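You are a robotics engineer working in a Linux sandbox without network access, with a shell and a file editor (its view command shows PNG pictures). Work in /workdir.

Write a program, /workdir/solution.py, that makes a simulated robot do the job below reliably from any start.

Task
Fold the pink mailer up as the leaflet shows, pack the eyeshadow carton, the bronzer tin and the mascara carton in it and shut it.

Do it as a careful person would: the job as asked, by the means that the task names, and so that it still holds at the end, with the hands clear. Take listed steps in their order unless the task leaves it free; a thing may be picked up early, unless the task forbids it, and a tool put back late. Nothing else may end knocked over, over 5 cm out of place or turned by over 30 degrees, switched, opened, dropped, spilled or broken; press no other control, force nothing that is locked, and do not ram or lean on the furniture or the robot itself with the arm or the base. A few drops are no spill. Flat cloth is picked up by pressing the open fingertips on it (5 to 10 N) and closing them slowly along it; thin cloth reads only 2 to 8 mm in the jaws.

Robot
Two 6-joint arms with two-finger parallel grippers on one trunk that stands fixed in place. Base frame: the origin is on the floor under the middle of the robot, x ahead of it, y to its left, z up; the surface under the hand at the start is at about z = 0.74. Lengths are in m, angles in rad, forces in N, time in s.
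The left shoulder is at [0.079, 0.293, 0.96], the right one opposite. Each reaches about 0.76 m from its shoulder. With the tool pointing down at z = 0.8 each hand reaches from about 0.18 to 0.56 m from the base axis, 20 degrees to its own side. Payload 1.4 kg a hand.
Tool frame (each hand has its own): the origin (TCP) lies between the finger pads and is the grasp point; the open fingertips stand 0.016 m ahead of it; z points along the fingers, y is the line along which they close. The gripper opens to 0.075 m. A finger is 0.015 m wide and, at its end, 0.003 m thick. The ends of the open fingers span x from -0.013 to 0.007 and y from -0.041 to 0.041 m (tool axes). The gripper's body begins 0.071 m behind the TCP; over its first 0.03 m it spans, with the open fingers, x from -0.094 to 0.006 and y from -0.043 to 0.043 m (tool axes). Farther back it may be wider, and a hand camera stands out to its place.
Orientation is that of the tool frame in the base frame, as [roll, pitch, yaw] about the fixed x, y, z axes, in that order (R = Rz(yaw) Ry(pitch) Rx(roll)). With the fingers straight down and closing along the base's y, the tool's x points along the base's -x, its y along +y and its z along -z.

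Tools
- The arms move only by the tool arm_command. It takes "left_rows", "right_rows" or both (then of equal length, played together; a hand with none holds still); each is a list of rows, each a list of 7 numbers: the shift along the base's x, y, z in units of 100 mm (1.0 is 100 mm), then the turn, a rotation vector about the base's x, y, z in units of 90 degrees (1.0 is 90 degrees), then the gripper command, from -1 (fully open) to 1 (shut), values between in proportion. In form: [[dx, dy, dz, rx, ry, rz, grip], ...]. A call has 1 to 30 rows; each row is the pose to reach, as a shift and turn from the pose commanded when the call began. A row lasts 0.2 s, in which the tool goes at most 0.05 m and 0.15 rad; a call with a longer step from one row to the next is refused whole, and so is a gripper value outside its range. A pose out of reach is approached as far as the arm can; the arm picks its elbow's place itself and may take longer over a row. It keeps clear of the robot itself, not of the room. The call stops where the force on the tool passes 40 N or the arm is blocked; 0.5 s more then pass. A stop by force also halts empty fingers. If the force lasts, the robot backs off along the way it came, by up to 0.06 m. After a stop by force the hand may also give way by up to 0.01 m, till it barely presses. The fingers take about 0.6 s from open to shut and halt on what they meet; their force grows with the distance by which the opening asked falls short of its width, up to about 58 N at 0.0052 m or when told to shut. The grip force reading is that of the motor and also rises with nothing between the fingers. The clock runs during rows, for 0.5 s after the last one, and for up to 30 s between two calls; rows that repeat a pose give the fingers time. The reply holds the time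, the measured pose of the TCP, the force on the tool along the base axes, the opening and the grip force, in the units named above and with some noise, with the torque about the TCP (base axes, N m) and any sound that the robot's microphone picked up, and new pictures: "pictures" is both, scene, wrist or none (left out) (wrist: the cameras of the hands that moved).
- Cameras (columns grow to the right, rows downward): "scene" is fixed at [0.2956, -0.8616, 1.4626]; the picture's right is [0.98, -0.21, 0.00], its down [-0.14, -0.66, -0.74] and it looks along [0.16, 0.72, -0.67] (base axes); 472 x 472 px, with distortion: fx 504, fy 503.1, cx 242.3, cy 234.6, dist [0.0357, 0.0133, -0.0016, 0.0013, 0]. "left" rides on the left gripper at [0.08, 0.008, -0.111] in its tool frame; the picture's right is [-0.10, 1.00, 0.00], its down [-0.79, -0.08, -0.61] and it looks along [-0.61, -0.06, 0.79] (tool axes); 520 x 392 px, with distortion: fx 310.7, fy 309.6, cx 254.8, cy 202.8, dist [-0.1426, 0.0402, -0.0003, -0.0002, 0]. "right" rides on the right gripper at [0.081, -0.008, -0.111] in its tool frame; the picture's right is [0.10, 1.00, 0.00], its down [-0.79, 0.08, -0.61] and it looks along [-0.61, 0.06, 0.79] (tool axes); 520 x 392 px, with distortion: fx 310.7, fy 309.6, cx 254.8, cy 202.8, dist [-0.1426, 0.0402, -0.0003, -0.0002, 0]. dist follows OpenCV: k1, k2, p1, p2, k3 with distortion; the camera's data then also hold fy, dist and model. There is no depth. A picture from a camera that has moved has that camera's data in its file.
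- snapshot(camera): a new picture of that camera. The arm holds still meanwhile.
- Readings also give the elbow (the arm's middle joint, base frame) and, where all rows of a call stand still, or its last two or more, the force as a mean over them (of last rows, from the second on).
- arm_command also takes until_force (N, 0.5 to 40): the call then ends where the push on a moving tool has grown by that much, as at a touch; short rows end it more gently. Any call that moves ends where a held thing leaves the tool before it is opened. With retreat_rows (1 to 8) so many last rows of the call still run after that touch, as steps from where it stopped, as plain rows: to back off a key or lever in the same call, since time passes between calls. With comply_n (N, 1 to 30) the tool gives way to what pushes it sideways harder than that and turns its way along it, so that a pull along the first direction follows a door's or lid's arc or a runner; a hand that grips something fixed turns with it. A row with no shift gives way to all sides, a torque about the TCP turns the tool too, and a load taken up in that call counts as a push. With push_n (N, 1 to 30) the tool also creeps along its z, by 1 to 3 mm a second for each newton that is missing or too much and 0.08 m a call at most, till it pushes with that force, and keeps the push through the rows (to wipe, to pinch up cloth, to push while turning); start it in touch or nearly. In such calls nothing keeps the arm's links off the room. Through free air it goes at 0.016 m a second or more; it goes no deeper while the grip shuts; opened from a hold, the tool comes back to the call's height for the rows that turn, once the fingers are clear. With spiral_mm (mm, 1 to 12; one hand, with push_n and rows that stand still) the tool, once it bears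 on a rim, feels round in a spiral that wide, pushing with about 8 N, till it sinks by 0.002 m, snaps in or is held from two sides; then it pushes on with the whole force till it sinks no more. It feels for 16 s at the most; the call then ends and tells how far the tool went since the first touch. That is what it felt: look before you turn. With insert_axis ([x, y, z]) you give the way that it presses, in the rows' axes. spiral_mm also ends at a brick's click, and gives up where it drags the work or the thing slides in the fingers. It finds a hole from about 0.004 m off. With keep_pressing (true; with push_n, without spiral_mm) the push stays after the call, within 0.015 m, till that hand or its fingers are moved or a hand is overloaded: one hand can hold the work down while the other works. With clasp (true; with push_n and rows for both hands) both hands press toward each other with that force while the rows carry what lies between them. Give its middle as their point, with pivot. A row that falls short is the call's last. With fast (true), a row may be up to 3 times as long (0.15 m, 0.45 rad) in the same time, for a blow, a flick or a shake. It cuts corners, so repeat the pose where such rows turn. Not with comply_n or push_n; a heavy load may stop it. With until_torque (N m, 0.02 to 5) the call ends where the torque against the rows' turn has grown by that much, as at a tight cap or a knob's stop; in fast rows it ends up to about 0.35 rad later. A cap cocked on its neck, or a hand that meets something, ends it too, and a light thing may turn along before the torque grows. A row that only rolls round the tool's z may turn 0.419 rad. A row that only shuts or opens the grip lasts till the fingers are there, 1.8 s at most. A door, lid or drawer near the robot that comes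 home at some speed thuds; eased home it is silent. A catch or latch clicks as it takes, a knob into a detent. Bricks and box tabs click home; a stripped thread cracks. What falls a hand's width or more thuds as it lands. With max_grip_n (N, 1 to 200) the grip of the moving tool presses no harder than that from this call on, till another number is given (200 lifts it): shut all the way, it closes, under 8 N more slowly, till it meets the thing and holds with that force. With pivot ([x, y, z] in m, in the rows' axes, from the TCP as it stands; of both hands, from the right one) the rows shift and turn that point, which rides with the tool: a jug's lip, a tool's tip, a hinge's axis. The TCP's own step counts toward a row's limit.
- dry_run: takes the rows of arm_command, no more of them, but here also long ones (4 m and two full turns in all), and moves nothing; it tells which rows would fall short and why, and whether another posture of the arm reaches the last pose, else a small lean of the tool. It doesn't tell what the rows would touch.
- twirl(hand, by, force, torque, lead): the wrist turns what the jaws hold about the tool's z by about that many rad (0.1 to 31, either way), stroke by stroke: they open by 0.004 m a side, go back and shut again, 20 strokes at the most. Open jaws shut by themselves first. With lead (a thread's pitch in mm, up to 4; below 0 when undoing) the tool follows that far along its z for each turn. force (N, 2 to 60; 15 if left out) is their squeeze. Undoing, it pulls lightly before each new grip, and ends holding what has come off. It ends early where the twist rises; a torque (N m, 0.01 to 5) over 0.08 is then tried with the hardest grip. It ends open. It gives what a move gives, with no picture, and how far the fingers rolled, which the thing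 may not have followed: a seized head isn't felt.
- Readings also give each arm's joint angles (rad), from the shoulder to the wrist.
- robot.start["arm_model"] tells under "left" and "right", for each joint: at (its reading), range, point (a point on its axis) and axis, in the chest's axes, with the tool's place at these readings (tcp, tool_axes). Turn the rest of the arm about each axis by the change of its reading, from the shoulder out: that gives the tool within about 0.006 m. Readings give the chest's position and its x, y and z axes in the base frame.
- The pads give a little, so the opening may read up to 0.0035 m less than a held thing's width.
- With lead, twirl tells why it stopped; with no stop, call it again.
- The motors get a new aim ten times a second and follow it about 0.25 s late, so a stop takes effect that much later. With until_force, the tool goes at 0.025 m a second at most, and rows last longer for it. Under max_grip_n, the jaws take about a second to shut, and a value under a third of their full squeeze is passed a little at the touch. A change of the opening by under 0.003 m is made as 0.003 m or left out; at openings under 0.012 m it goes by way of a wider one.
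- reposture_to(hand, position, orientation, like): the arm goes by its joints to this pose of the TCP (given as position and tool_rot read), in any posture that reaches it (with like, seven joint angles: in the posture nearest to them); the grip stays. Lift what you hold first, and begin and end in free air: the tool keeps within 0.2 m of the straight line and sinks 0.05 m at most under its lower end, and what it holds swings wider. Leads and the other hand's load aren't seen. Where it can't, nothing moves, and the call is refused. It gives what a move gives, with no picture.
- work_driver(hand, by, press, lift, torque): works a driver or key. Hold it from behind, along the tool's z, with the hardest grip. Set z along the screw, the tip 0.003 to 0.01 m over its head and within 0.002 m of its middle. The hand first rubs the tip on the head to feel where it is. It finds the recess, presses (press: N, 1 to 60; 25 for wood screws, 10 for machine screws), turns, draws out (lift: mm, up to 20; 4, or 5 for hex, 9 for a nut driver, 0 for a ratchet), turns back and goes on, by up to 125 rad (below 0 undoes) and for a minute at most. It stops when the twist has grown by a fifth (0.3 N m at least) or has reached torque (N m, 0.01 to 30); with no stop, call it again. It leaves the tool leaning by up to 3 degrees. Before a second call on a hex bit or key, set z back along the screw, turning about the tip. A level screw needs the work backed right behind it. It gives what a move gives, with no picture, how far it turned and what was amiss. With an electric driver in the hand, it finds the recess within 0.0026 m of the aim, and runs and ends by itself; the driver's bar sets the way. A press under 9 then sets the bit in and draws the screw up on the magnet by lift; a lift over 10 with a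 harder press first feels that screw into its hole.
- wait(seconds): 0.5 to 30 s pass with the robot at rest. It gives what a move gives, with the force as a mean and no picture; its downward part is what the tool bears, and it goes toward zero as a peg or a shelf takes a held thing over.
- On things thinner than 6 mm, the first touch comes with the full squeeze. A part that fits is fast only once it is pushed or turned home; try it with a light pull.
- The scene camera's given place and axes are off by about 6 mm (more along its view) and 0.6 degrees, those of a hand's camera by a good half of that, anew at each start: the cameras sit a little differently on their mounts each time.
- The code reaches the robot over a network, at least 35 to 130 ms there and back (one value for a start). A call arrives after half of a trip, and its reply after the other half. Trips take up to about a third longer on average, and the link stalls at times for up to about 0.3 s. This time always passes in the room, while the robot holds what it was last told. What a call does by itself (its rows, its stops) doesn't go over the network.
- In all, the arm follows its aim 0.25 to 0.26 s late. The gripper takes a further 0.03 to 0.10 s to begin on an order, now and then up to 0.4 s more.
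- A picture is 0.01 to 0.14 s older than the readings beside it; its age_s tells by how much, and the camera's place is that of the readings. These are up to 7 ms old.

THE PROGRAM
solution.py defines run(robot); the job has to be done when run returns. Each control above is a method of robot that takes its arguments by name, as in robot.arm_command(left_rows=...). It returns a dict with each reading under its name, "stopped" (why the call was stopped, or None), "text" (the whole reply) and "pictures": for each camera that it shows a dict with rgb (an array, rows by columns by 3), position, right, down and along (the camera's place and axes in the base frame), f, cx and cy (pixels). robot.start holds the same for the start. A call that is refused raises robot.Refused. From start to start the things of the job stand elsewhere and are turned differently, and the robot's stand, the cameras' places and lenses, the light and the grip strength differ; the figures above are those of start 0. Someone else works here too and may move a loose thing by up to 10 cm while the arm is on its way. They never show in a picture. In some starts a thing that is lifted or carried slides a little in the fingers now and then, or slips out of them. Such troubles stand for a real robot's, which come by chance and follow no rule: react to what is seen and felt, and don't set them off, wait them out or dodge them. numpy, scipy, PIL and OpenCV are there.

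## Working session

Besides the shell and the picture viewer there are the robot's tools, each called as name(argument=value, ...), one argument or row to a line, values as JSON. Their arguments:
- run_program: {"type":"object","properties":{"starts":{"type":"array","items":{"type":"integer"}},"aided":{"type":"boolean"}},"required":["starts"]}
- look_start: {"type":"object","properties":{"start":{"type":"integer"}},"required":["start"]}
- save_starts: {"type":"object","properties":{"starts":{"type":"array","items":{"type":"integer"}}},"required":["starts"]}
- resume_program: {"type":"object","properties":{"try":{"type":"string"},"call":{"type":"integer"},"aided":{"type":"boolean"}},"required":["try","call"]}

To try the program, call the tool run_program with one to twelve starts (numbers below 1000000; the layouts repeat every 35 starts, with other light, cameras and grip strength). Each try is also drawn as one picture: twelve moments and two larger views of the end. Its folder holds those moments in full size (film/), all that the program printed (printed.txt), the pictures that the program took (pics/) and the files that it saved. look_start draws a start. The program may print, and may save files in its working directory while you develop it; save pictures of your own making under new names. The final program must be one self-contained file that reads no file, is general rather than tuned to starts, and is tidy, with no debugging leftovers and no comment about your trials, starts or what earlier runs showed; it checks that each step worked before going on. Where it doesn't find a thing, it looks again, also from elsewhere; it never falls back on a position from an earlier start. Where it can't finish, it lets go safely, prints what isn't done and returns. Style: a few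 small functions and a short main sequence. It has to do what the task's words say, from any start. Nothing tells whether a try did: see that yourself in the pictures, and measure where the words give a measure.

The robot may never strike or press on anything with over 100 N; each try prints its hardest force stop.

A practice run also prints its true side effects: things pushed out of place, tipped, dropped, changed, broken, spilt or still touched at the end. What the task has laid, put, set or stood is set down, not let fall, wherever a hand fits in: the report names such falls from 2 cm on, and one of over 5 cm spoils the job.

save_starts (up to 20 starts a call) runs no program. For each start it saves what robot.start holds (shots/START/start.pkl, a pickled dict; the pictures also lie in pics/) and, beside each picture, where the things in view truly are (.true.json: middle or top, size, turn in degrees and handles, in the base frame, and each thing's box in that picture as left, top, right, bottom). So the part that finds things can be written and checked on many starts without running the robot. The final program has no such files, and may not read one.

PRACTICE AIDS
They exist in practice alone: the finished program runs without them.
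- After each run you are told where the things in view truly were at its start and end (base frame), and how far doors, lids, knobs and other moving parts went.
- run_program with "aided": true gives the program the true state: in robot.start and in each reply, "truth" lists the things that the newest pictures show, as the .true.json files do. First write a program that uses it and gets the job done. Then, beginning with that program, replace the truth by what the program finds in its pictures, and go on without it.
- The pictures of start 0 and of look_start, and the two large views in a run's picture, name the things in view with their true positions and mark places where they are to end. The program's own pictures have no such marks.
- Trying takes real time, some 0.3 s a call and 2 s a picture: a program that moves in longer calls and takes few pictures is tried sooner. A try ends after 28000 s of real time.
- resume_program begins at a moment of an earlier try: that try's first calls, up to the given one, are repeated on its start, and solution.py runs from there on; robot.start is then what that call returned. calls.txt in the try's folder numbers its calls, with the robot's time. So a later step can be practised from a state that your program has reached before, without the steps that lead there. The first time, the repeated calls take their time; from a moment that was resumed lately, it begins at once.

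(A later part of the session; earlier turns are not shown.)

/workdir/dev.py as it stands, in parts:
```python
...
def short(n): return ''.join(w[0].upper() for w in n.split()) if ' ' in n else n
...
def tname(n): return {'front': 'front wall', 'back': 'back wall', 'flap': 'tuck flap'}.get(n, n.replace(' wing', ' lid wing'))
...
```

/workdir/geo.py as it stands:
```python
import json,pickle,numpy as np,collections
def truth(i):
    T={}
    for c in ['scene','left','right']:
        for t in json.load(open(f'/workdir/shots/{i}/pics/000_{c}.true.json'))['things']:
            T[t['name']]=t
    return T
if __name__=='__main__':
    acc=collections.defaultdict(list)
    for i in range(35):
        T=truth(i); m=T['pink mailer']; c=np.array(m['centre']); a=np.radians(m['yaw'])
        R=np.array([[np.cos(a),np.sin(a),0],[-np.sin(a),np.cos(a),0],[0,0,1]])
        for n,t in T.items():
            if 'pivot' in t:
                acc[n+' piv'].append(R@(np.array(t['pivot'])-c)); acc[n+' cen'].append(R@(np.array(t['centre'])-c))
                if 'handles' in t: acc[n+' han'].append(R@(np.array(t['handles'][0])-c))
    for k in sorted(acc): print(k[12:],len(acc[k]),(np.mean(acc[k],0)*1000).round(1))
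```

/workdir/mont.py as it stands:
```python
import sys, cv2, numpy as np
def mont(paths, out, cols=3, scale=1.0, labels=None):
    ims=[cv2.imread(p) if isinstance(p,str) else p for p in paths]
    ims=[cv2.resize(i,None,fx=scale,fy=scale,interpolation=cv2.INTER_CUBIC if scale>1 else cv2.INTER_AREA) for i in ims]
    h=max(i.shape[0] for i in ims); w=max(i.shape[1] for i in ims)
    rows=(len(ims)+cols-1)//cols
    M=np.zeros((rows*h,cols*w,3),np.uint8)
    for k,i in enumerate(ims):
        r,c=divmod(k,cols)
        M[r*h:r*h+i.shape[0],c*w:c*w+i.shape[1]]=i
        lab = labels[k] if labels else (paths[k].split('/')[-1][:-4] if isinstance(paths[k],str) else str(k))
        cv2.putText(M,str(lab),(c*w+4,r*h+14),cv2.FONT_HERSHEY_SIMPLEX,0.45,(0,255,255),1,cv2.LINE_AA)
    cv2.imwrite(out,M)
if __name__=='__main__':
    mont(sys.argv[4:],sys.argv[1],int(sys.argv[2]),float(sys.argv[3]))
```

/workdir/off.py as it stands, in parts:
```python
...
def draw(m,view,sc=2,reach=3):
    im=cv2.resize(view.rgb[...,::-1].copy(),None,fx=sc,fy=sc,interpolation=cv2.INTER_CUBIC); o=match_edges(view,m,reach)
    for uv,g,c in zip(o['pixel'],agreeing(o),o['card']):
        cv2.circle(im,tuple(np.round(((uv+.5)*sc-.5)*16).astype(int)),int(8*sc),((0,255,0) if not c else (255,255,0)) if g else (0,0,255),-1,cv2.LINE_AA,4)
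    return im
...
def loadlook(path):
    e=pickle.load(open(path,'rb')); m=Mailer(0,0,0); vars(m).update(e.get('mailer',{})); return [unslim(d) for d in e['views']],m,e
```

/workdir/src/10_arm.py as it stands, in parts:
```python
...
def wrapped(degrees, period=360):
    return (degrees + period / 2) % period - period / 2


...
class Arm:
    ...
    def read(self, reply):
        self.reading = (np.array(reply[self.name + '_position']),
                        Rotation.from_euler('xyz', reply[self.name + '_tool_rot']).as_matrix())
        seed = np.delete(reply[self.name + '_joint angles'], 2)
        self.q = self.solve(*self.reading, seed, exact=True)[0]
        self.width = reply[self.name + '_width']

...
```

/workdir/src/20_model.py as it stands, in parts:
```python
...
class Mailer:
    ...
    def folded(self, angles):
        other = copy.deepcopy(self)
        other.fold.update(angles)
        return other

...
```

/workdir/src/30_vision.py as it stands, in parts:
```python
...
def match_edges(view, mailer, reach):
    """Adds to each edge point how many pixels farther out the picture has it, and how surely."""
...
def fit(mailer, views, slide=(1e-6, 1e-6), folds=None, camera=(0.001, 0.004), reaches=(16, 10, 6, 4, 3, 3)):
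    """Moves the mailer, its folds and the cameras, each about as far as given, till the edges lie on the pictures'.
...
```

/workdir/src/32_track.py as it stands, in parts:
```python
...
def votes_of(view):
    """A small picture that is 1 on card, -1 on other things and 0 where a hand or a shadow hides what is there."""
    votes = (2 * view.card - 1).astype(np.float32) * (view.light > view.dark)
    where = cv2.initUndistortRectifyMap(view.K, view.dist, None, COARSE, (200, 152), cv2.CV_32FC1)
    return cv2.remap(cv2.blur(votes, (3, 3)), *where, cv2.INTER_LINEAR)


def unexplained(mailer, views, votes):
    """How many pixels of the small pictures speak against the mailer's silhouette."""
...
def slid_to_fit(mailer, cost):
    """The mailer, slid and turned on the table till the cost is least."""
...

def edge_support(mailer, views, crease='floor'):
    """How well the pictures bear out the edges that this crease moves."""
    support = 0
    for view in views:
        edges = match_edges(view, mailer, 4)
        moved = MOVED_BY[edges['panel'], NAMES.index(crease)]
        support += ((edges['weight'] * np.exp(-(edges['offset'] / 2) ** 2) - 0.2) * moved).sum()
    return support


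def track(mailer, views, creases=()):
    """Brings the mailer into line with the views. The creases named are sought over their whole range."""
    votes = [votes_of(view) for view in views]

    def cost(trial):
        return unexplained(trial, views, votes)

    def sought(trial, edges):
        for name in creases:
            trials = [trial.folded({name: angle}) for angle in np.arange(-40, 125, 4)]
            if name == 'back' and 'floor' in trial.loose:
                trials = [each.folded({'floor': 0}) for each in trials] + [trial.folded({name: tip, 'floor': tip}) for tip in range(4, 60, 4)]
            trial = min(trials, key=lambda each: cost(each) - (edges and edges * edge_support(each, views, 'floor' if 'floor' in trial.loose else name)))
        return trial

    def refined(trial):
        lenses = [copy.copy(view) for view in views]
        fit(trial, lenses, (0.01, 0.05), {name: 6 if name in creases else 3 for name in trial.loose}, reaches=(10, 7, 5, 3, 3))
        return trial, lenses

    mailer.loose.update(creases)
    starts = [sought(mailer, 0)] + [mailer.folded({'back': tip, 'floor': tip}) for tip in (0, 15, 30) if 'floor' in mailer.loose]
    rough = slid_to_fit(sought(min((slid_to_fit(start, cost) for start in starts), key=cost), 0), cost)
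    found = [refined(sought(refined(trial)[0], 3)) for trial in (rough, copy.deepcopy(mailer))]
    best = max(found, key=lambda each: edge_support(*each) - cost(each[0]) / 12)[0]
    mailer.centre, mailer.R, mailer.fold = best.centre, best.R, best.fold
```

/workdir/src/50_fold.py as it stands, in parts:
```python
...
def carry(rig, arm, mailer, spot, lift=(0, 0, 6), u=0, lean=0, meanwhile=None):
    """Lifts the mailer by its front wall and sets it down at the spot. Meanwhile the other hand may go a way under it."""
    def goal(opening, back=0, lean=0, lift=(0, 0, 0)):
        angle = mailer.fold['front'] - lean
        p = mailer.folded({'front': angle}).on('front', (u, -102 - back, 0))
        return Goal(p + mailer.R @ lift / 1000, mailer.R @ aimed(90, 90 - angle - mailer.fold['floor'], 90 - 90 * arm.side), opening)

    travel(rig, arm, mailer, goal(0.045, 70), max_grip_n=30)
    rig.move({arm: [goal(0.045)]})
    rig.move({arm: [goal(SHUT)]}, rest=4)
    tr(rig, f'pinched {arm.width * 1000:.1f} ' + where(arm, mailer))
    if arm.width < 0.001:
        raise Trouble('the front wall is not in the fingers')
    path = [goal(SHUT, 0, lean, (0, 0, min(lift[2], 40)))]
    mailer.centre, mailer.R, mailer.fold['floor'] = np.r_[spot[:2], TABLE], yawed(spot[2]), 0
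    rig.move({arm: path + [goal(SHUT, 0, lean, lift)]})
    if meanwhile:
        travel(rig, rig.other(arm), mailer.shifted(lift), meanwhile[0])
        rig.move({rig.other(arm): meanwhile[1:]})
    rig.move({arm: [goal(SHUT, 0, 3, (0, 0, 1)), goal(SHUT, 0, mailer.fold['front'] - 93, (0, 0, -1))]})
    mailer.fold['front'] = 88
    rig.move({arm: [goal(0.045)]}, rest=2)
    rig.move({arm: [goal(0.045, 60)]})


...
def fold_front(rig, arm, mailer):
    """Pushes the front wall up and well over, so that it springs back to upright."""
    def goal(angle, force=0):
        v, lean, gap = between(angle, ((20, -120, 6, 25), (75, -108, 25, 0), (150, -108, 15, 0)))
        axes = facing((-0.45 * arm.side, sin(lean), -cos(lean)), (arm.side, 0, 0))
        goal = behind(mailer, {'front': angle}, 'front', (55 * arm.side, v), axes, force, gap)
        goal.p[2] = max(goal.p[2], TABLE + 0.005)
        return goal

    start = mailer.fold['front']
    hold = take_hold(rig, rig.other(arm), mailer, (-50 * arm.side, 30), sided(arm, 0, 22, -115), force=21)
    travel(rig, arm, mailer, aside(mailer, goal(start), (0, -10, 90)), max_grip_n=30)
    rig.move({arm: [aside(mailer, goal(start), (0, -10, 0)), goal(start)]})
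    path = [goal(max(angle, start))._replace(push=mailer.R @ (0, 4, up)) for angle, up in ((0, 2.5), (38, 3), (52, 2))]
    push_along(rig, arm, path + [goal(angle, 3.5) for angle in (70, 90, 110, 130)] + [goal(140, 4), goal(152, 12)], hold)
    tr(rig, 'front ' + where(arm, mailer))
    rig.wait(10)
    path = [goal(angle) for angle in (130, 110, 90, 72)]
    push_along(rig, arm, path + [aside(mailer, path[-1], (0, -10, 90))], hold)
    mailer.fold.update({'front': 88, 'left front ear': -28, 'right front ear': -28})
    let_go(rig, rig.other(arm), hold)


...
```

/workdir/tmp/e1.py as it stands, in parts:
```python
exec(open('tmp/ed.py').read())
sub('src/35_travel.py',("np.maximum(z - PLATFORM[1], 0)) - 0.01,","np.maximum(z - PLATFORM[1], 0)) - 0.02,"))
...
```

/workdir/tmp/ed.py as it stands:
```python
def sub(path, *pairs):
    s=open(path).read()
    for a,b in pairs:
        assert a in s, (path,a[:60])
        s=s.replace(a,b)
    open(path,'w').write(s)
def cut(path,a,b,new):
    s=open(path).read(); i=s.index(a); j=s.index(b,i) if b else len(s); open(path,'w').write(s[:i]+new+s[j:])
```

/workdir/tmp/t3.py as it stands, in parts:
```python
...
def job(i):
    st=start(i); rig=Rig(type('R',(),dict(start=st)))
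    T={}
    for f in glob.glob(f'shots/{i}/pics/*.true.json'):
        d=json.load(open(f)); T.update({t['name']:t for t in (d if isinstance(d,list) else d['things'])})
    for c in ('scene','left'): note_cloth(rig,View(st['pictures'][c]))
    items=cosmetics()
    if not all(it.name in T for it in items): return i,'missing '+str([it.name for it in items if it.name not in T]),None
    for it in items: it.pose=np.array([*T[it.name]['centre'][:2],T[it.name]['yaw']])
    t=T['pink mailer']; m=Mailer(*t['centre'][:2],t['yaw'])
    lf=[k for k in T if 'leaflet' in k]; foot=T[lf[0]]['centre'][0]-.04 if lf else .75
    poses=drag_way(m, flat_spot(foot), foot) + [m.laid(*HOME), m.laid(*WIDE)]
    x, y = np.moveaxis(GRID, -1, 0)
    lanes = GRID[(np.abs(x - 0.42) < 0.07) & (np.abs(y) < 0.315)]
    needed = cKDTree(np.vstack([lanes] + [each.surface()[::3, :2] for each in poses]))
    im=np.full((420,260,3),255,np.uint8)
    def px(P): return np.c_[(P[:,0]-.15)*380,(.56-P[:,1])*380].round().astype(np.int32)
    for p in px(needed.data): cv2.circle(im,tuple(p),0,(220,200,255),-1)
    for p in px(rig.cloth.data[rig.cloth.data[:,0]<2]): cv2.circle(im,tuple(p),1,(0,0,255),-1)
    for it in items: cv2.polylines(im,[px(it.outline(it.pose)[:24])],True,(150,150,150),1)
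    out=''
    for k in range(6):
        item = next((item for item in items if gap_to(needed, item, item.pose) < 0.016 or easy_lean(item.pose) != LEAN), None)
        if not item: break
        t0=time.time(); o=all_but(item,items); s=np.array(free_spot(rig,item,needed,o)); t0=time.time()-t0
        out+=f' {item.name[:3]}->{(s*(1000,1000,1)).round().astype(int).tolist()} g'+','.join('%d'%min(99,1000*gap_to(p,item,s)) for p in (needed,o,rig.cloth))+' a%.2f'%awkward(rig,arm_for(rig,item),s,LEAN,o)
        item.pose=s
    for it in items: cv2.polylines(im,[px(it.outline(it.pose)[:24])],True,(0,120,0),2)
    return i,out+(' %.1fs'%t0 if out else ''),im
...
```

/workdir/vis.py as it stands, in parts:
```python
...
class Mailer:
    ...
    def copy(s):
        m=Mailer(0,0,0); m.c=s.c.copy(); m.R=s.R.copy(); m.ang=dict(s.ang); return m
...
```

```bash
cd /workdir; cat off.py | head -40; cat sv.py; python3 sv.py 070_start4 'look0204*' 2 1.5; cp tmp/a.png tmp/b.png; python3 sv.py 070_start10 'look0246*' 2 1.5; python3 -c "
import cv2,numpy as np
cv2.imwrite('tmp/a.png',np.vstack([cv2.imread('tmp/b.png'),cv2.imread('tmp/a.png')]))"
```

```text
import glob
for _f in sorted(glob.glob('/workdir/src/[1-9]*.py'))+['/workdir/dev.py']: exec(compile(open(_f).read(),_f,'exec'))
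from mont import mont
from geo import truth
def start(i): return pickle.load(open(f'/workdir/shots/{i}/start.pkl','rb'))
def draw(m,view,sc=2,reach=3):
    im=cv2.resize(view.rgb[...,::-1].copy(),None,fx=sc,fy=sc,interpolation=cv2.INTER_CUBIC); o=match_edges(view,m,reach)
    for uv,g,c in zip(o['pixel'],agreeing(o),o['card']):
        cv2.circle(im,tuple(np.round(((uv+.5)*sc-.5)*16).astype(int)),int(8*sc),((0,255,0) if not c else (255,255,0)) if g else (0,0,255),-1,cv2.LINE_AA,4)
    return im
def unslim(d):
    v=View(dict(rgb=cv2.imdecode(d['rgb'],1),position=d['C'],right=d['R'][:,0],down=d['R'][:,1],along=d['R'][:,2],f=d['f'][0],fy=d['f'][1],cx=d['middle'][0],cy=d['middle'][1],dist=d['dist']))
    v.pivot,v.joints=d['pivot'],d['joints']; return v
def loadlook(path):
    e=pickle.load(open(path,'rb')); m=Mailer(0,0,0); vars(m).update(e.get('mailer',{})); return [unslim(d) for d in e['views']],m,e
# montage of logged views: python3 sv.py run glob [cols scale]
import sys; exec(open('/workdir/off.py').read())
fs=[f for g in sys.argv[2].split(',') for f in sorted(glob.glob(f'runs/{sys.argv[1]}/{g}.pkl'))]; ims=[]; labs=[]
for f in fs:
    vs,m,e=loadlook(f)
    if 'creases' in e: track(m,vs,e['creases']); print(f[-8:-4],'%.0f,%.0f,%.1f'%(*m.centre[:2]*1000,m.yaw),errors_of(m,e['truth'],e['n'],e['frame']),{short(k):round(m.fold[k]) for k in m.loose})
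    for v in vs:
        ims.append(draw(m,v,1) if 'creases' in e else v.rgb[...,::-1]); labs.append(f.split('/')[-1][:-4]+' '+str(e.get('item',''))[:4]+(' %.1f'%(e['best'][0]*1000) if 'best' in e else ''))
mont(ims,'tmp/a.png',int(sys.argv[3]) if len(sys.argv)>3 else 3,float(sys.argv[4]) if len(sys.argv)>4 else .8,labs)
0204 417,-0,-89.4 err 1,1,0.6 RFE:-3/94 {'front': 81, 'RFE': -3, 'RBE': -16, 'LFE': 94, 'lid': 1, 'back': 85, 'LBE': -21}
0246 420,0,-89.8 err 2,0,-0.8 LFE:-3/93 {'lid': 0, 'RBE': -28, 'front': 80, 'LBE': -37, 'RFE': -13, 'back': 91, 'LFE': -3}
```

View /workdir/tmp/a.png

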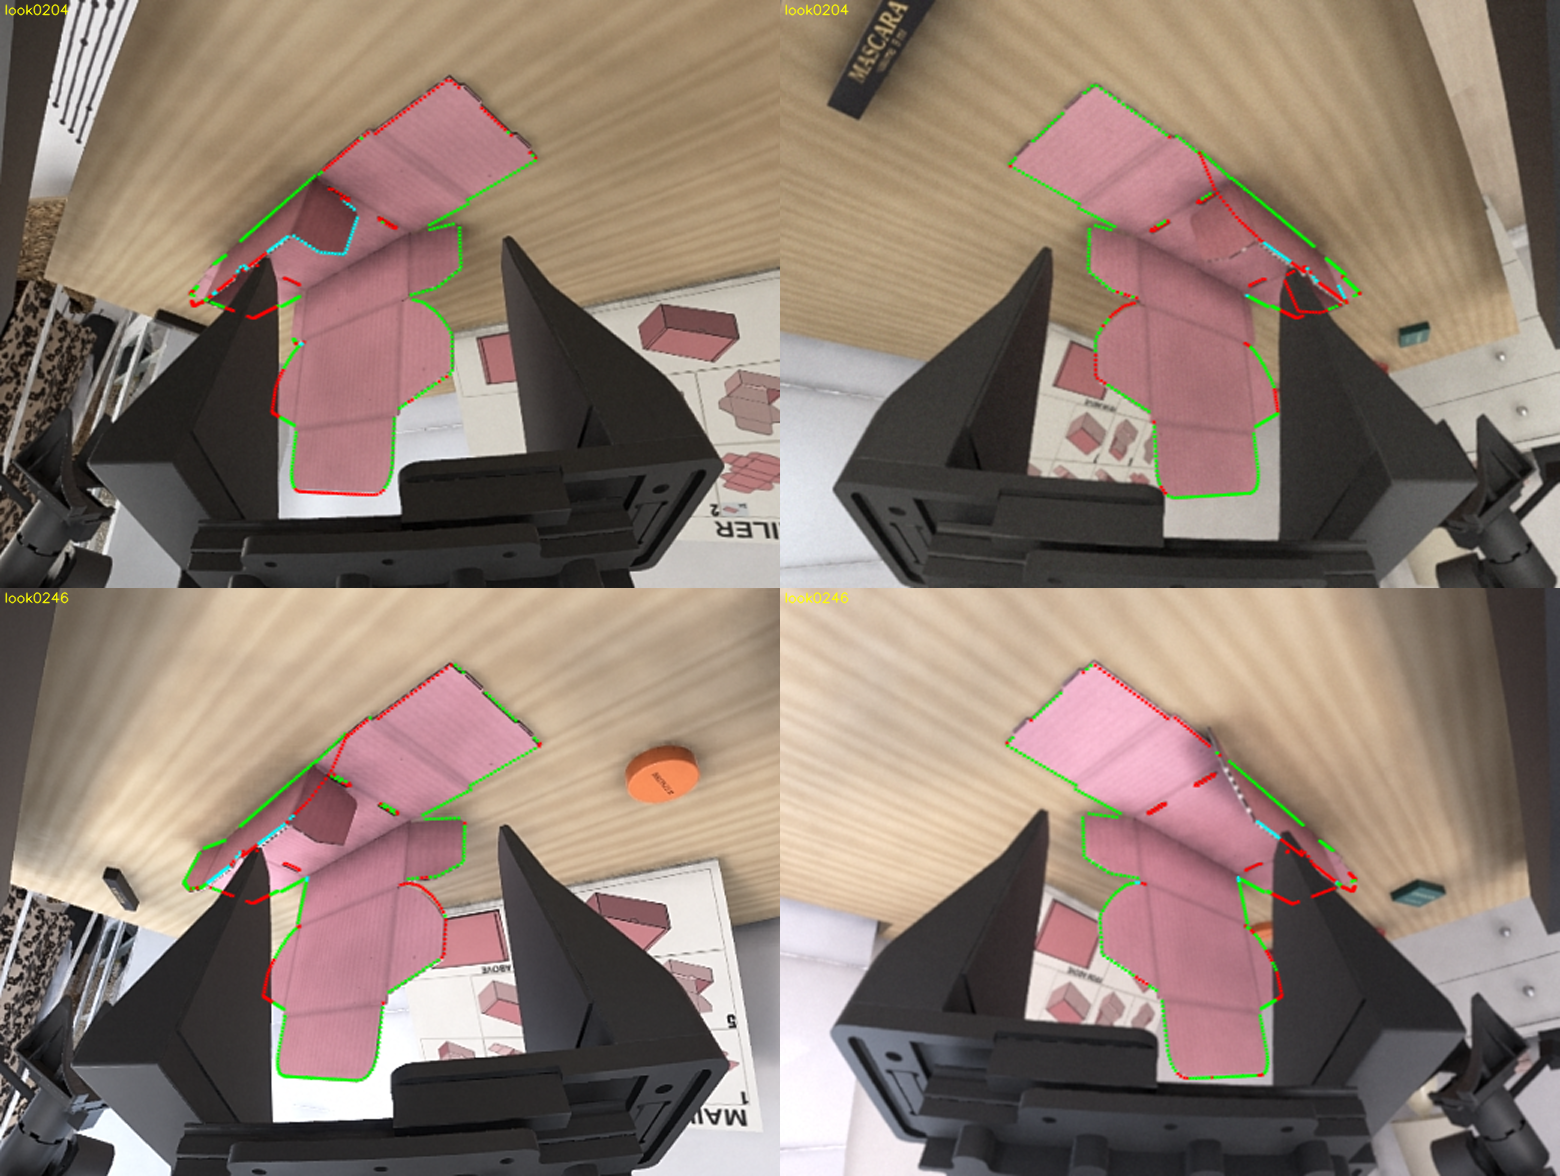

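```bash
cd /workdir; cat src/30_vision.py
```

```text
# ------------------------------------------------------------------------------ seeing

class View:
    """A picture with its camera's place C and axes R."""

    def __init__(self, picture):
        self.rgb, self.C = picture['rgb'], np.array(picture['position'], float)
        self.R = turn(turn_of(np.array([picture['right'], picture['down'], picture['along']]).T))
        self.pivot = self.C
        self.f = np.array([picture['f'], picture.get('fy', picture['f'])])
        self.middle = np.array([picture['cx'], picture['cy']], float)
        self.dist = np.array(picture.get('dist', np.zeros(5)), float)
        image = cv2.GaussianBlur(self.rgb.astype(np.float32), (0, 0), 0.7) + 4
        self.light = image.mean(2)
        self.red, self.yellow = np.log(image[..., 0] / image[..., 1]), np.log(image[..., 1] / image[..., 2])
        self.dark = 62
        pink = np.log(image) @ np.float32([0.45, -1, 0.55])
        self.wood = (self.light > self.dark) & (np.abs(pink + 0.06) < 0.1) & (self.red + self.yellow > 0.2)
        self.pink = pink - self.of_table(pink)
        self.card = (self.pink > 0.15) & (self.pink < 0.55) & (self.light > self.dark)
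        self.K = np.array([[self.f[0], 0, self.middle[0]], [0, self.f[1], self.middle[1]], [0, 0, 1]])

    def of_table(self, image):
        """The value that the image has on the bare table."""
        return np.median(image[self.wood]) if self.wood.any() else image.min()

    def project(self, points):
        X = (np.atleast_2d(points) - self.C) @ self.R
        xy = X[:, :2] / np.maximum(X[:, 2:], 1e-3)
        x, y = xy.T
        r2 = np.minimum(x * x + y * y, 1.8)
        k1, k2, p1, p2, k3 = self.dist
        bent = xy * (1 + k1 * r2 + k2 * r2 ** 2 + k3 * r2 ** 3)[:, None]
        bent += np.c_[2 * p1 * x * y + p2 * (r2 + 2 * x * x), p1 * (r2 + 2 * y * y) + 2 * p2 * x * y]
        return np.where(((r2 == 1.8) | (X[:, 2] < 0.02))[:, None], -1e4, bent * self.f + self.middle)

    def on_plane(self, pixels, z):
        xy = cv2.undistortPointsIter(np.asarray(pixels, float).reshape(-1, 1, 2), self.K, self.dist, None, None, (3, 30, 1e-9))[:, 0]
        rays = np.c_[xy, np.ones(len(xy))] @ self.R.T
        return self.C + rays * (z - self.C[2]) / rays[:, 2:]

    def shows(self, pixels, margin=2):
        return ((pixels > margin) & (pixels < np.array(self.light.shape[::-1]) - 1 - margin)).all(-1)


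def sample(image, pixels):
    x, y = np.moveaxis(pixels.astype(np.float32), -1, 0)
    return cv2.remap(image, x, y, cv2.INTER_LINEAR, borderMode=cv2.BORDER_REPLICATE)


def first_card(frames, eye, points):
    """How far along the ray from the eye through each point (which is at 1) the first card lies."""
    R, t = frames
    start = np.einsum('kji,kj->ki', R, eye - t)[:, None] * 1000
    way = np.einsum('kji,nj->kni', R, points - eye) * 1000
    far = -start[..., 2] / np.where(np.abs(way[..., 2]) < 1e-9, 1e-9, way[..., 2])
    u, v = np.moveaxis(np.clip(np.round(start[..., :2] + far[..., None] * way[..., :2] + (260, 140)), 0, (519, 459)).astype(int), -1, 0)
    return np.where(MASKS[np.arange(len(R))[:, None], v, u] & (far > 0), far, np.inf).min(0)


def edges_in(view, mailer):
    """The mailer's edges that the view should show: panel, point, pixel, way outward, kind, and if card lies behind."""
    frames = R, t = mailer.frames()
    panel, kind = EDGES[:, 0].astype(int), EDGES[:, 5]
    point = np.einsum('nij,nj->ni', R[panel, :, :2], EDGES[:, 1:3] / 1000) + t[panel]
    out, normal = np.einsum('nij,nj->ni', R[panel, :, :2], EDGES[:, 3:5]), R[panel, :, 2]
    distance = np.linalg.norm(view.C - point, axis=1)[:, None]
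    eye, along = (view.C - point) / distance, np.cross(normal, out)
    aside = np.cross(along, eye)
    aside *= (np.sign((aside * out).sum(1)) / np.linalg.norm(aside, axis=1))[:, None]
    into_parent = np.array([-R[NAMES.index(p.parent or 'floor')] @ p.out for p in PANELS.values()])[panel]
    face = (eye * normal).sum(1)
    seen = np.where(kind == CREASE, (into_parent * aside).sum(1) < -0.05, np.abs(face) > 0.12)
    point = point + np.where((kind == CREASE)[:, None], aside, normal * np.sign(face)[:, None]) * CARD / 2000
    pixel = view.project(point)
    outward = (view.project(point + along * 1e-3) - pixel)[:, ::-1] * (1, -1)
    sense = np.sign((outward * (view.project(point + aside * 1e-3) - pixel)).sum(1))
    outward *= (sense / (np.linalg.norm(outward, axis=1) + 1e-9))[:, None]
    gap, near = np.maximum(1.5 * distance / view.f[0], 0.0018), 0.006 / distance[:, 0]
    inside, beyond = first_card(frames, view.C, point - aside * gap), first_card(frames, view.C, point + 2 * aside * gap)
    seen &= view.shows(pixel, 5) & (inside > 1 - near) & (beyond > np.where(kind == SLOT, 1 - near, 1 + near))
    edges = dict(panel=panel, point=point, pixel=pixel, outward=outward, kind=kind, card=np.isfinite(beyond) & (kind != SLOT))
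    return {key: value[seen] for key, value in edges.items()}


def match_edges(view, mailer, reach):
    """Adds to each edge point how many pixels farther out the picture has it, and how surely."""
    edges = edges_in(view, mailer)
    if not len(edges['panel']):
        return dict(edges, offset=np.zeros(0), weight=np.zeros(0))
    steps = np.arange(-reach - 4, reach + 4.01, 0.5)
    pixels = edges['pixel'][:, None] + steps[:, None] * edges['outward'][:, None]
    pink, light = sample(view.pink, pixels), sample(view.light, pixels)
    strength = np.maximum(pink[:, 6:-10] - pink[:, 10:-6], 0) / 0.12
    shading = np.abs(np.log(light[:, 6:-10] / light[:, 10:-6])) / 0.25
    strength = np.maximum(strength, shading * edges['card'][:, None])
    hand = (light[:, 16:] < view.dark) & (edges['kind'] != SLOT)[:, None]
    strength *= (pink[:, 4:-12] > 0.14) & (pink[:, 4:-12] < 0.55) & ~hand & view.shows(pixels[:, 8:-8])
    steps, i = steps[8:-8], np.arange(len(strength))
    best = np.clip((np.minimum(strength, 2) * (1 - 0.4 * np.abs(steps) / reach)).argmax(1), 1, len(steps) - 2)
    for _ in range(3):
        best = np.clip(best + np.sign(strength[i, best + 1] - strength[i, best - 1]).astype(int)
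                       * (np.maximum(strength[i, best + 1], strength[i, best - 1]) > strength[i, best]), 1, len(steps) - 2)
    a, b, c = strength[i, best - 1], strength[i, best], strength[i, best + 1]
    offset = steps[best] + 0.5 * np.clip(0.5 * (a - c) / np.minimum(a - 2 * b + c, -1e-6), -1, 1)
    return dict(edges, offset=offset, weight=np.clip((b - 0.3) / 0.4, 0, 1) * (a > 0) * (c > 0))


def edge_slopes(view, mailer, edges):
    """How the edge points move outward in the picture with the mailer's pose and folds, and with the camera's pose."""
    point, (R, t) = edges['point'], mailer.frames()
    grad = np.stack([((view.project(point + e * 1e-4) - edges['pixel']) * edges['outward']).sum(1) / 1e-4 for e in np.eye(3)], 1)
    axes = np.einsum('kij,kj->ki', R, [p.axis for p in PANELS.values()])
    hinges = np.einsum('kij,kj->ki', R, [p.hinge / 1000 for p in PANELS.values()]) + t
    folds = (np.cross(point[:, None] - hinges, grad[:, None]) * axes).sum(2) * MOVED_BY[edges['panel']]
    return np.c_[grad, np.cross(point - mailer.centre, grad), folds], -np.c_[grad, np.cross(point - view.pivot, grad)]


def fit(mailer, views, slide=(1e-6, 1e-6), folds=None, camera=(0.001, 0.004), reaches=(16, 10, 6, 4, 3, 3)):
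    """Moves the mailer, its folds and the cameras, each about as far as given, till the edges lie on the pictures'.

    Returns the matched edges and the covariance of what was moved."""
    n = 6 + len(NAMES)
    size = np.r_[slide[0], slide[0], 1e-6, 1e-6, 1e-6, slide[1], [np.radians((folds or {}).get(name, 1e-4)) for name in NAMES],
                 np.tile(np.repeat(camera, 3), len(views))]
    gone = np.zeros(len(size))
    for reach in reaches:
        matches, blocks = [match_edges(view, mailer, reach) for view in views], []
        for i, (view, edges) in enumerate(zip(views, matches)):
            blocks.append(np.zeros((len(edges['panel']), len(size))))
            blocks[i][:, :n], blocks[i][:, n + 6 * i:n + 6 * i + 6] = edge_slopes(view, mailer, edges)
        J = np.vstack(blocks) * size
        offset, weight = (np.concatenate([edges[key] for edges in matches]) for key in ('offset', 'weight'))
        step = np.zeros(len(size))
        for share in (1, 0.6, 0.35, 0.25):
            width = max(reach * share, 0.8)
            w = weight / (1 + ((offset - J @ step) / width) ** 2) ** 2 / max(1.5, width) ** 2
            H = J.T @ (J * w[:, None]) + np.eye(len(size))
            step = np.linalg.solve(H, J.T @ (w * offset) - gone)
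        gone += step
        step *= size
        mailer.centre, mailer.R = mailer.centre + step[:3], turn(step[3:6]) @ mailer.R
        for name, change in zip(NAMES, np.degrees(step[6:n])):
            mailer.fold[name] += change
        for view, change in zip(views, step[n:].reshape(-1, 6)):
            spin = turn(change[3:])
            view.C, view.R = view.pivot + spin @ (view.C - view.pivot) + change[:3], spin @ view.R
            view.pivot = view.pivot + change[:3]
    return matches, np.linalg.inv(H) * np.outer(size, size)


def agreeing(edges):
    return (edges['weight'] > 0.3) & (np.abs(edges['offset']) < 1.5)


def from_above(view, image, z=TABLE):
    """The image laid on a level plane, on the grid of GRID; zero where the view doesn't reach."""
    pixels = view.project(np.c_[GRID.reshape(-1, 2), np.full(GRID.size // 2, z)]).reshape(GRID.shape)
    return sample(image.astype(np.float32), pixels) * view.shows(pixels)


CELL = 0.004
GRID = np.stack(np.meshgrid(np.arange(-0.1, 0.95, CELL), np.arange(-0.7, 0.7, CELL)), -1)


def find_blank(views):
    """The flat blank's pose, to a centimetre or two, or None."""
    pink = sum(from_above(view, view.card) for view in views)
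    half, best = 85, (0, None)
    for yaw in range(-180, 180, 3):
        shape = np.zeros((2 * half + 1, 2 * half + 1), np.float32)
        for panel in PANELS.values():
            cv2.fillPoly(shape, [np.round(panel.outline @ yawed(yaw)[:2, :2].T / 1000 / CELL + half).astype(np.int32)], 1)
        score = cv2.matchTemplate(pink, shape, cv2.TM_CCORR) / shape.sum()
        row, column = np.unravel_index(score.argmax(), score.shape)
        if score.max() > best[0]:
            best = (score.max(), Mailer(*GRID[row + half, column + half], yaw))
    return best[1] if best[0] > 0.4 else None


def find_leaflet(views):
    """How far ahead the foot of the leaflet's stand is, which is white where the table is brown."""
    white = lit = 0
    for view in views:
        warmth, bright = view.red + view.yellow, view.light > 0.6 * view.of_table(view.light)
        white = white + from_above(view, bright & (warmth < view.of_table(warmth) - 0.13) & (view.pink < 0.14))
        lit = lit + from_above(view, bright)
    x, y = np.moveaxis(GRID, -1, 0)
    stand = cv2.morphologyEx(((white > 0.6 * lit) & (lit > 0.5) & (x > 0.55) & (np.abs(y + 0.05) < 0.17)).astype(np.uint8),
                             cv2.MORPH_OPEN, np.ones((3, 3), np.uint8))
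    return x[stand > 0].min(initial=0.95)


def find_fingertip(view, guess):
    """The pixel of an open finger's end, which stands dark against what lies behind it, or None."""
    x0, y0 = int(guess[0]) - 30, int(guess[1]) - 30
    window = view.light[y0:y0 + 60, x0:x0 + 60]
    low, high = np.percentile(window, [4, 60])
    count, labels, stats, _ = cv2.connectedComponentsWithStats((window < (low + high) / 2).astype(np.uint8))
    if count < 2 or high < 1.6 * low:
        return None
    finger = 1 + stats[1:, 4].argmax()
    top = stats[finger, 1]
    if not 4 <= top <= 50:
        return None
    left = max(int(np.mean(np.nonzero(labels[top] == finger))) - 10, 0)
    end = window[top - 3:top + 8, left:left + 21]
    behind = np.median(end[:2])
    cover = np.clip((behind - end) / max(behind - np.percentile(end, 5), 1), 0, 1)
    cover[cover < 0.15] = 0
    width, rows = cover.sum(1), np.arange(len(end))
    y = np.interp(3, np.maximum.accumulate(width), rows)
    x = np.interp(y + 1, rows, cover @ np.arange(end.shape[1]) / np.maximum(width, 1e-6))
    return np.array([x0 + left + x, y0 + top - 3 + y])
```

```bash
cd /workdir; python3 - <<'E'
exec(open('tmp/ed.py').read())
cut('src/32_track.py','def track(',None,'''def sought(mailer, creases, cost, support=lambda trial, crease: 0):
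    """The mailer with each of these creases at the angle, out of its whole range, that fits best."""
    tips = 'floor' in mailer.loose
    for name in creases:
        trials = [mailer.folded({name: angle}) for angle in np.arange(-40, 125, 4)]
        if name == 'back' and tips:
            trials = [each.folded({'floor': 0}) for each in trials] + [mailer.folded({name: tip, 'floor': tip}) for tip in range(4, 60, 4)]
        mailer = min(trials, key=lambda each: cost(each) - support(each, 'floor' if tips else name))
    return mailer


def track(mailer, views, creases=()):
    """Brings the mailer into line with the views. The creases named are sought over their whole range."""
    votes = [votes_of(view) for view in views]

    def cost(trial, lenses=views):
        return unexplained(trial, lenses, votes)

    def refined(trial):
        lenses = [copy.copy(view) for view in views]
        fit(trial, lenses, (0.01, 0.05), {name: 6 if name in creases else 3 for name in trial.loose}, reaches=(10, 7, 5, 3, 3))
        return trial, lenses

    def sought_again(trial, lenses):
        return sought(trial, creases, lambda each: cost(each, lenses), lambda each, crease: 3 * edge_support(each, lenses, crease))

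    mailer.loose.update(creases)
    starts = [sought(mailer, creases, cost)] + [mailer.folded({'back': tip, 'floor': tip}) for tip in (0, 15, 30) if 'floor' in mailer.loose]
    rough = slid_to_fit(sought(min((slid_to_fit(start, cost) for start in starts), key=cost), creases, cost), cost)
    found = [refined(sought_again(*refined(trial))) for trial in (rough, copy.deepcopy(mailer))]
    best = max(found, key=lambda each: edge_support(*each) - cost(*each) / 12)[0]
    mailer.centre, mailer.R, mailer.fold = best.centre, best.R, best.fold
''')
E
cat > ev.py <<'E'
# tracker errors on logged looks: python3 ev.py 'runs/070*/look*' ...
import sys; exec(open('/workdir/off.py').read())
from multiprocessing import Pool
cv2.setNumThreads(1)
def one(f):
    vs,m,e=loadlook(f); m0=copy.deepcopy(m)
    if not e.get('frame'): return None
    t=time.time(); track(m,vs,e['creases']); t=time.time()-t; T=e['truth']; out=[]; p=T['pink mailer']
    d=(m.centre[:2]+e['frame'][0]-p['centre'][:2])*1000; y=wrapped(m.yaw-p['yaw'])
    if np.abs(d).max()>6.5 or abs(y)>2.5: out.append('pos %.0f,%.0f,%.1f'%(*d,y))
    for n in m.loose-{'floor'}:
        q=T.get(tname(n))
        if q and e['n']-q['n']<3 and abs(m.fold[n]-q['now'])>(5 if n in e['creases'] else 9): out.append(f"{'*' if n in e['creases'] else ''}{short(tname(n))}:{m0.fold[n]:.0f}>{m.fold[n]:.0f}/{q['now']:.0f}")
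    return f[5:-4].replace('_start','_').replace('look0',''),t,' '.join(out)
fs=[f for g in sys.argv[1:] for f in sorted(glob.glob(g))]
with Pool(2) as P: R=[r for r in P.map(one,fs,4) if r]
for r in R:
    if r[2]: print(r[0],r[2])
print(len(R),'looks, mean time',np.mean([r[1] for r in R]).round(2))
E
export OMP_NUM_THREADS=1 OPENBLAS_NUM_THREADS=1; time python3 ev.py 'runs/070_start0/look*' 'runs/070_start15/look*' 'runs/070_start4/look0[01]*' 'runs/070_start4/look02[012]*' 'runs/070_start10/look0[01]*' 'runs/070_start10/look02[0-6]*' 'runs/068_start17/look*'
```

```text
070_0/226 *LBE:90>101/96 LFE:94>87/75
070_0/237 RFE:93>88/77
070_15/297 *LBE:90>102/96 LFE:96>93/76
070_15/308 RFE:93>91/74 LFE:92>87/76
070_15/318 RFE:91>89/74
070_15/339 RFE:89>88/74
070_15/350 RFE:88>88/74
070_15/358 LFE:85>85/76
070_15/369 LFE:85>85/76
070_4/204 *RFE:90>-3/94
070_4/215 *RFE:90>-3/95
070_4/226 *RFE:90>-3/95
070_10/187 *LFE:-28>-8/-14
070_10/246 *LFE:90>-3/93
070_10/257 *LFE:90>-3/95
070_10/268 *LFE:90>-3/96
111 looks, mean time 2.75
real	2m37.572s
user	4m51.004s
sys	0m0.251s
```

```bash
cd /workdir; cat > tmp/t5.py <<'E'
exec(open('/workdir/off.py').read())
ims=[]
for f,n in (('070_start4/look0204','right front ear'),('070_start10/look0246','left front ear')):
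    vs,m,e=loadlook(f'runs/{f}.pkl'); votes=[votes_of(v) for v in vs]; print(m.fold['front'],m.loose,e['truth']['front wall']['now'])
    m.loose.update(e['creases']); L=[copy.copy(v) for v in vs]
    fit(m,L,(0.01,0.05),{k:6 if k in e['creases'] else 3 for k in m.loose},reaches=(10,7,5,3,3)); print(m.fold['front'],m.fold[n])
    for a in (-40,-20,-12,-4,4,20,50,80,88,92,96,100):
        t=m.folded({n:a}); print(a,round(unexplained(t,L,votes)),[round(edge_support(t,[l],n),1) for l in L],end=' | ')
    print()
    ims+=[draw(m,l,2)[100:500,150:900] for l in L]
mont(ims,'tmp/a.png',2,1)
E
python3 tmp/t5.py
```

```text
76 {'back', 'right front ear', 'right back ear', 'front', 'left back ear', 'lid', 'left front ear'} 81.8
81.14290604730829 93.44022075983709
-40 781 [np.float64(-3.2), np.float64(-8.6)] | -20 706 [np.float64(-2.9), np.float64(-0.6)] | -12 690 [np.float64(-0.0), np.float64(0.0)] | -4 668 [np.float64(7.0), np.float64(2.9)] | 4 664 [np.float64(0.0), np.float64(-1.9)] | 20 663 [np.float64(-2.7), np.float64(-3.7)] | 50 667 [np.float64(-3.5), np.float64(-5.1)] | 80 663 [np.float64(-0.3), np.float64(-4.4)] | 88 661 [np.float64(0.3), np.float64(-0.6)] | 92 661 [np.float64(0.4), np.float64(2.1)] | 96 661 [np.float64(0.0), np.float64(2.4)] | 100 661 [np.float64(-1.9), np.float64(0.9)] | 
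76 {'back', 'right front ear', 'right back ear', 'front', 'left back ear', 'lid', 'left front ear'} 81.1
79.81275610642386 93.38552395441219
-40 809 [np.float64(-4.5), np.float64(-3.1)] | -20 726 [np.float64(0.1), np.float64(-2.6)] | -12 712 [np.float64(0.0), np.float64(0.2)] | -4 687 [np.float64(5.9), np.float64(6.7)] | 4 683 [np.float64(-1.1), np.float64(0.0)] | 20 684 [np.float64(-3.5), np.float64(-2.8)] | 50 682 [np.float64(-4.6), np.float64(-5.2)] | 80 682 [np.float64(-3.3), np.float64(-5.8)] | 88 682 [np.float64(3.4), np.float64(-5.6)] | 92 682 [np.float64(9.6), np.float64(-5.6)] | 96 682 [np.float64(11.8), np.float64(-5.6)] | 100 682 [np.float64(7.5), np.float64(-5.6)] | 
```

View /workdir/tmp/a.png

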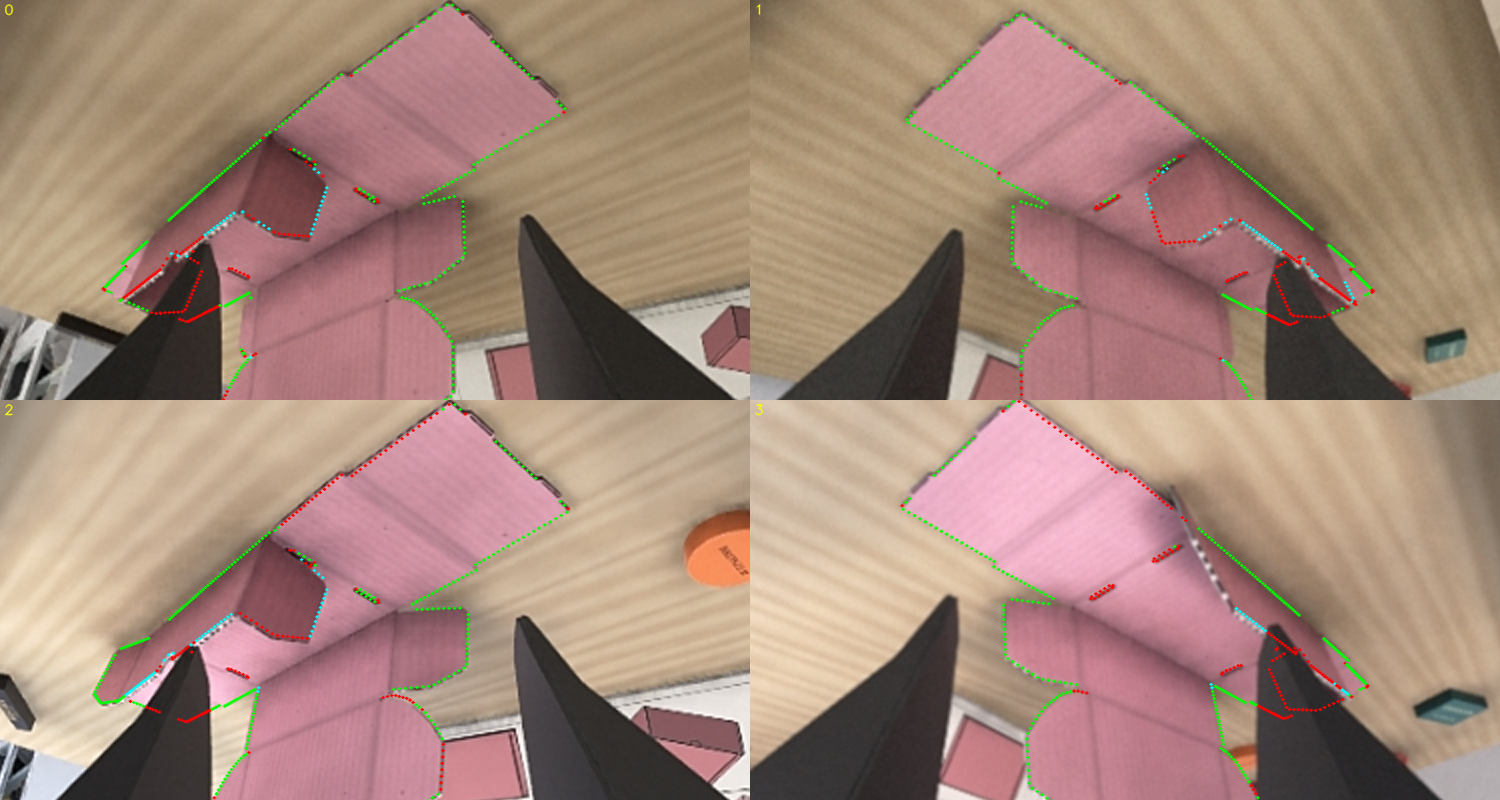

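```bash
cd /workdir; python3 - <<'E'
exec(open('tmp/ed.py').read())
cut('src/32_track.py','def edge_support(','def track(','''def edge_support(mailer, views):
    """How well the pictures bear out the mailer's edges, where no hand hides them."""
    support = 0
    for view in views:
        edges = match_edges(view, mailer, 4)
        lit = view.light[tuple(edges['pixel'].astype(int).T[::-1])] > view.dark
        support += (edges['weight'] * np.exp(-(edges['offset'] / 2) ** 2) - 0.2 * lit).sum()
    return support


def sought(mailer, creases, cost):
    """The mailer with each of these creases at the angle, out of its whole range, that costs least."""
    for name in creases:
        trials = [mailer.folded({name: angle}) for angle in np.arange(-40, 125, 4)]
        if name == 'back' and 'floor' in mailer.loose:
            trials = [each.folded({'floor': 0}) for each in trials] + [mailer.folded({name: tip, 'floor': tip}) for tip in range(4, 60, 4)]
        mailer = min(trials, key=cost)
    return mailer


''')
sub('src/32_track.py',("lambda each: cost(each, lenses), lambda each, crease: 3 * edge_support(each, lenses, crease))","lambda each: cost(each, lenses) - 3 * edge_support(each, lenses))"))
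E
grep -n edge_support src/*.py
cat > tmp/t5.py <<'E'
import sys; exec(open('/workdir/off.py').read())
from multiprocessing import Pool
cv2.setNumThreads(1)
def one(f):
    vs,m,e=loadlook(f); ns=[n for n in e['creases'] if 'ear' in n or 'wing' in n or 'outer' in n or n=='flap']
    if len(ns)!=1 or 'flap' in ns and 0: return
    n=ns[0]; tv=e['truth'][tname(n)]['now']; votes=[votes_of(v) for v in vs]
    m.loose.update(e['creases']); L=[copy.copy(v) for v in vs]
    fit(m,L,(0.01,0.05),{k:6 if k in e['creases'] else 3 for k in m.loose},reaches=(10,7,5,3,3))
    A=np.arange(-40,125,4); S=np.array([edge_support(m.folded({n:a}),L)-unexplained(m.folded({n:a}),L,votes)/3 for a in A]); ok=np.abs(A-tv)<13
    return f"{f[10:-4].replace('start','').replace('look0','')} {short(n)}{tv:.0f}:{S[ok].max()-S[~ok].max():.0f}@{A[~ok][S[~ok].argmax()]}"
fs=[f for g in sys.argv[1:] for f in sorted(glob.glob(g))]
with Pool(2) as P: print(' | '.join(r for r in P.map(one,fs,4) if r))
E
export OMP_NUM_THREADS=1 OPENBLAS_NUM_THREADS=1; time python3 tmp/t5.py 'runs/070_start0/look*' 'runs/070_start15/look*' 'runs/070_start4/look0[01]*' 'runs/070_start4/look02[012]*' 'runs/070_start10/look02[0-6]*' 'runs/068_start17/look*' 'runs/068_start31/look*'
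```

```text
src/32_track.py:41:def edge_support(mailer, views):
src/32_track.py:74:        return sought(trial, creases, lambda each: cost(each, lenses) - 3 * edge_support(each, lenses))
src/32_track.py:80:    best = max(found, key=lambda each: edge_support(*each) - cost(*each) / 12)[0]
tart0/183 LFE-26:25@-12 | tart0/194 LFE93:9@108 | tart0/205 RFE93:8@108 | tart0/215 LBE-15:34@0 | tart0/226 LBE96:17@112 | tart0/237 RBE92:16@108 | tart0/266 ROW13:182@-4 | tart0/285 LOW13:183@-4 | tart0/295 LOW9:190@-8 | tart0/328 LOW90:19@120 | tart0/352 ROW90:23@104 | tart15/254 LFE-25:22@-12 | tart15/265 LFE94:9@108 | tart15/276 RFE92:6@108 | tart15/286 LBE-27:19@-40 | tart15/297 LBE96:12@112 | tart15/308 RBE94:7@108 | tart15/339 ROW0:185@-16 | tart15/358 ROW12:196@28 | tart15/377 LOW14:136@0 | tart15/387 LOW10:151@-4 | tart15/411 LOW90:15@104 | tart15/434 ROW90:36@120 | tart4/182 LFE-23:25@-8 | tart4/193 LFE95:8@108 | tart4/204 RFE94:4@112 | tart4/215 RFE95:3@4 | tart4/226 RFE95:3@112 | tart10/235 LFE-14:29@0 | tart10/246 LFE93:1@108 | tart10/257 LFE95:2@108 | tart10/268 LFE96:5@112 | tart17/173 LFE-18:36@-4 | tart17/184 LFE94:11@108 | tart17/195 RFE96:16@112 | tart17/205 LBE-20:25@-36 | tart17/216 LBE93:26@76 | tart17/227 RBE87:33@100 | tart17/257 ROW13:202@0 | tart17/275 LOW0:209@-16 | tart17/294 LOW13:200@0 | tart17/316 LOW90:26@104 | tart17/339 ROW90:44@104 | tart17/432 LW89:15@76 | tart17/446 RW92:18@108 | tart17/456 flap-1:49@-16 | tart17/474 flap58:2@76 | tart17/486 flap88:-22@120 | tart31/180 LFE-25:29@-12 | tart31/191 LFE96:14@112 | tart31/202 RFE96:15@16 | tart31/212 LBE-19:27@-36 | tart31/223 LBE92:21@116 | tart31/234 RBE92:24@116 | tart31/259 ROW0:199@-16 | tart31/278 ROW13:190@0 | tart31/296 LOW0:180@-16 | tart31/311 LOW0:210@-16 | tart31/326 LOW0:183@-16 | tart31/341 LOW0:184@-16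 | tart31/356 LOW0:188@-16
real	0m25.727s
user	0m48.565s
sys	0m0.479s
```

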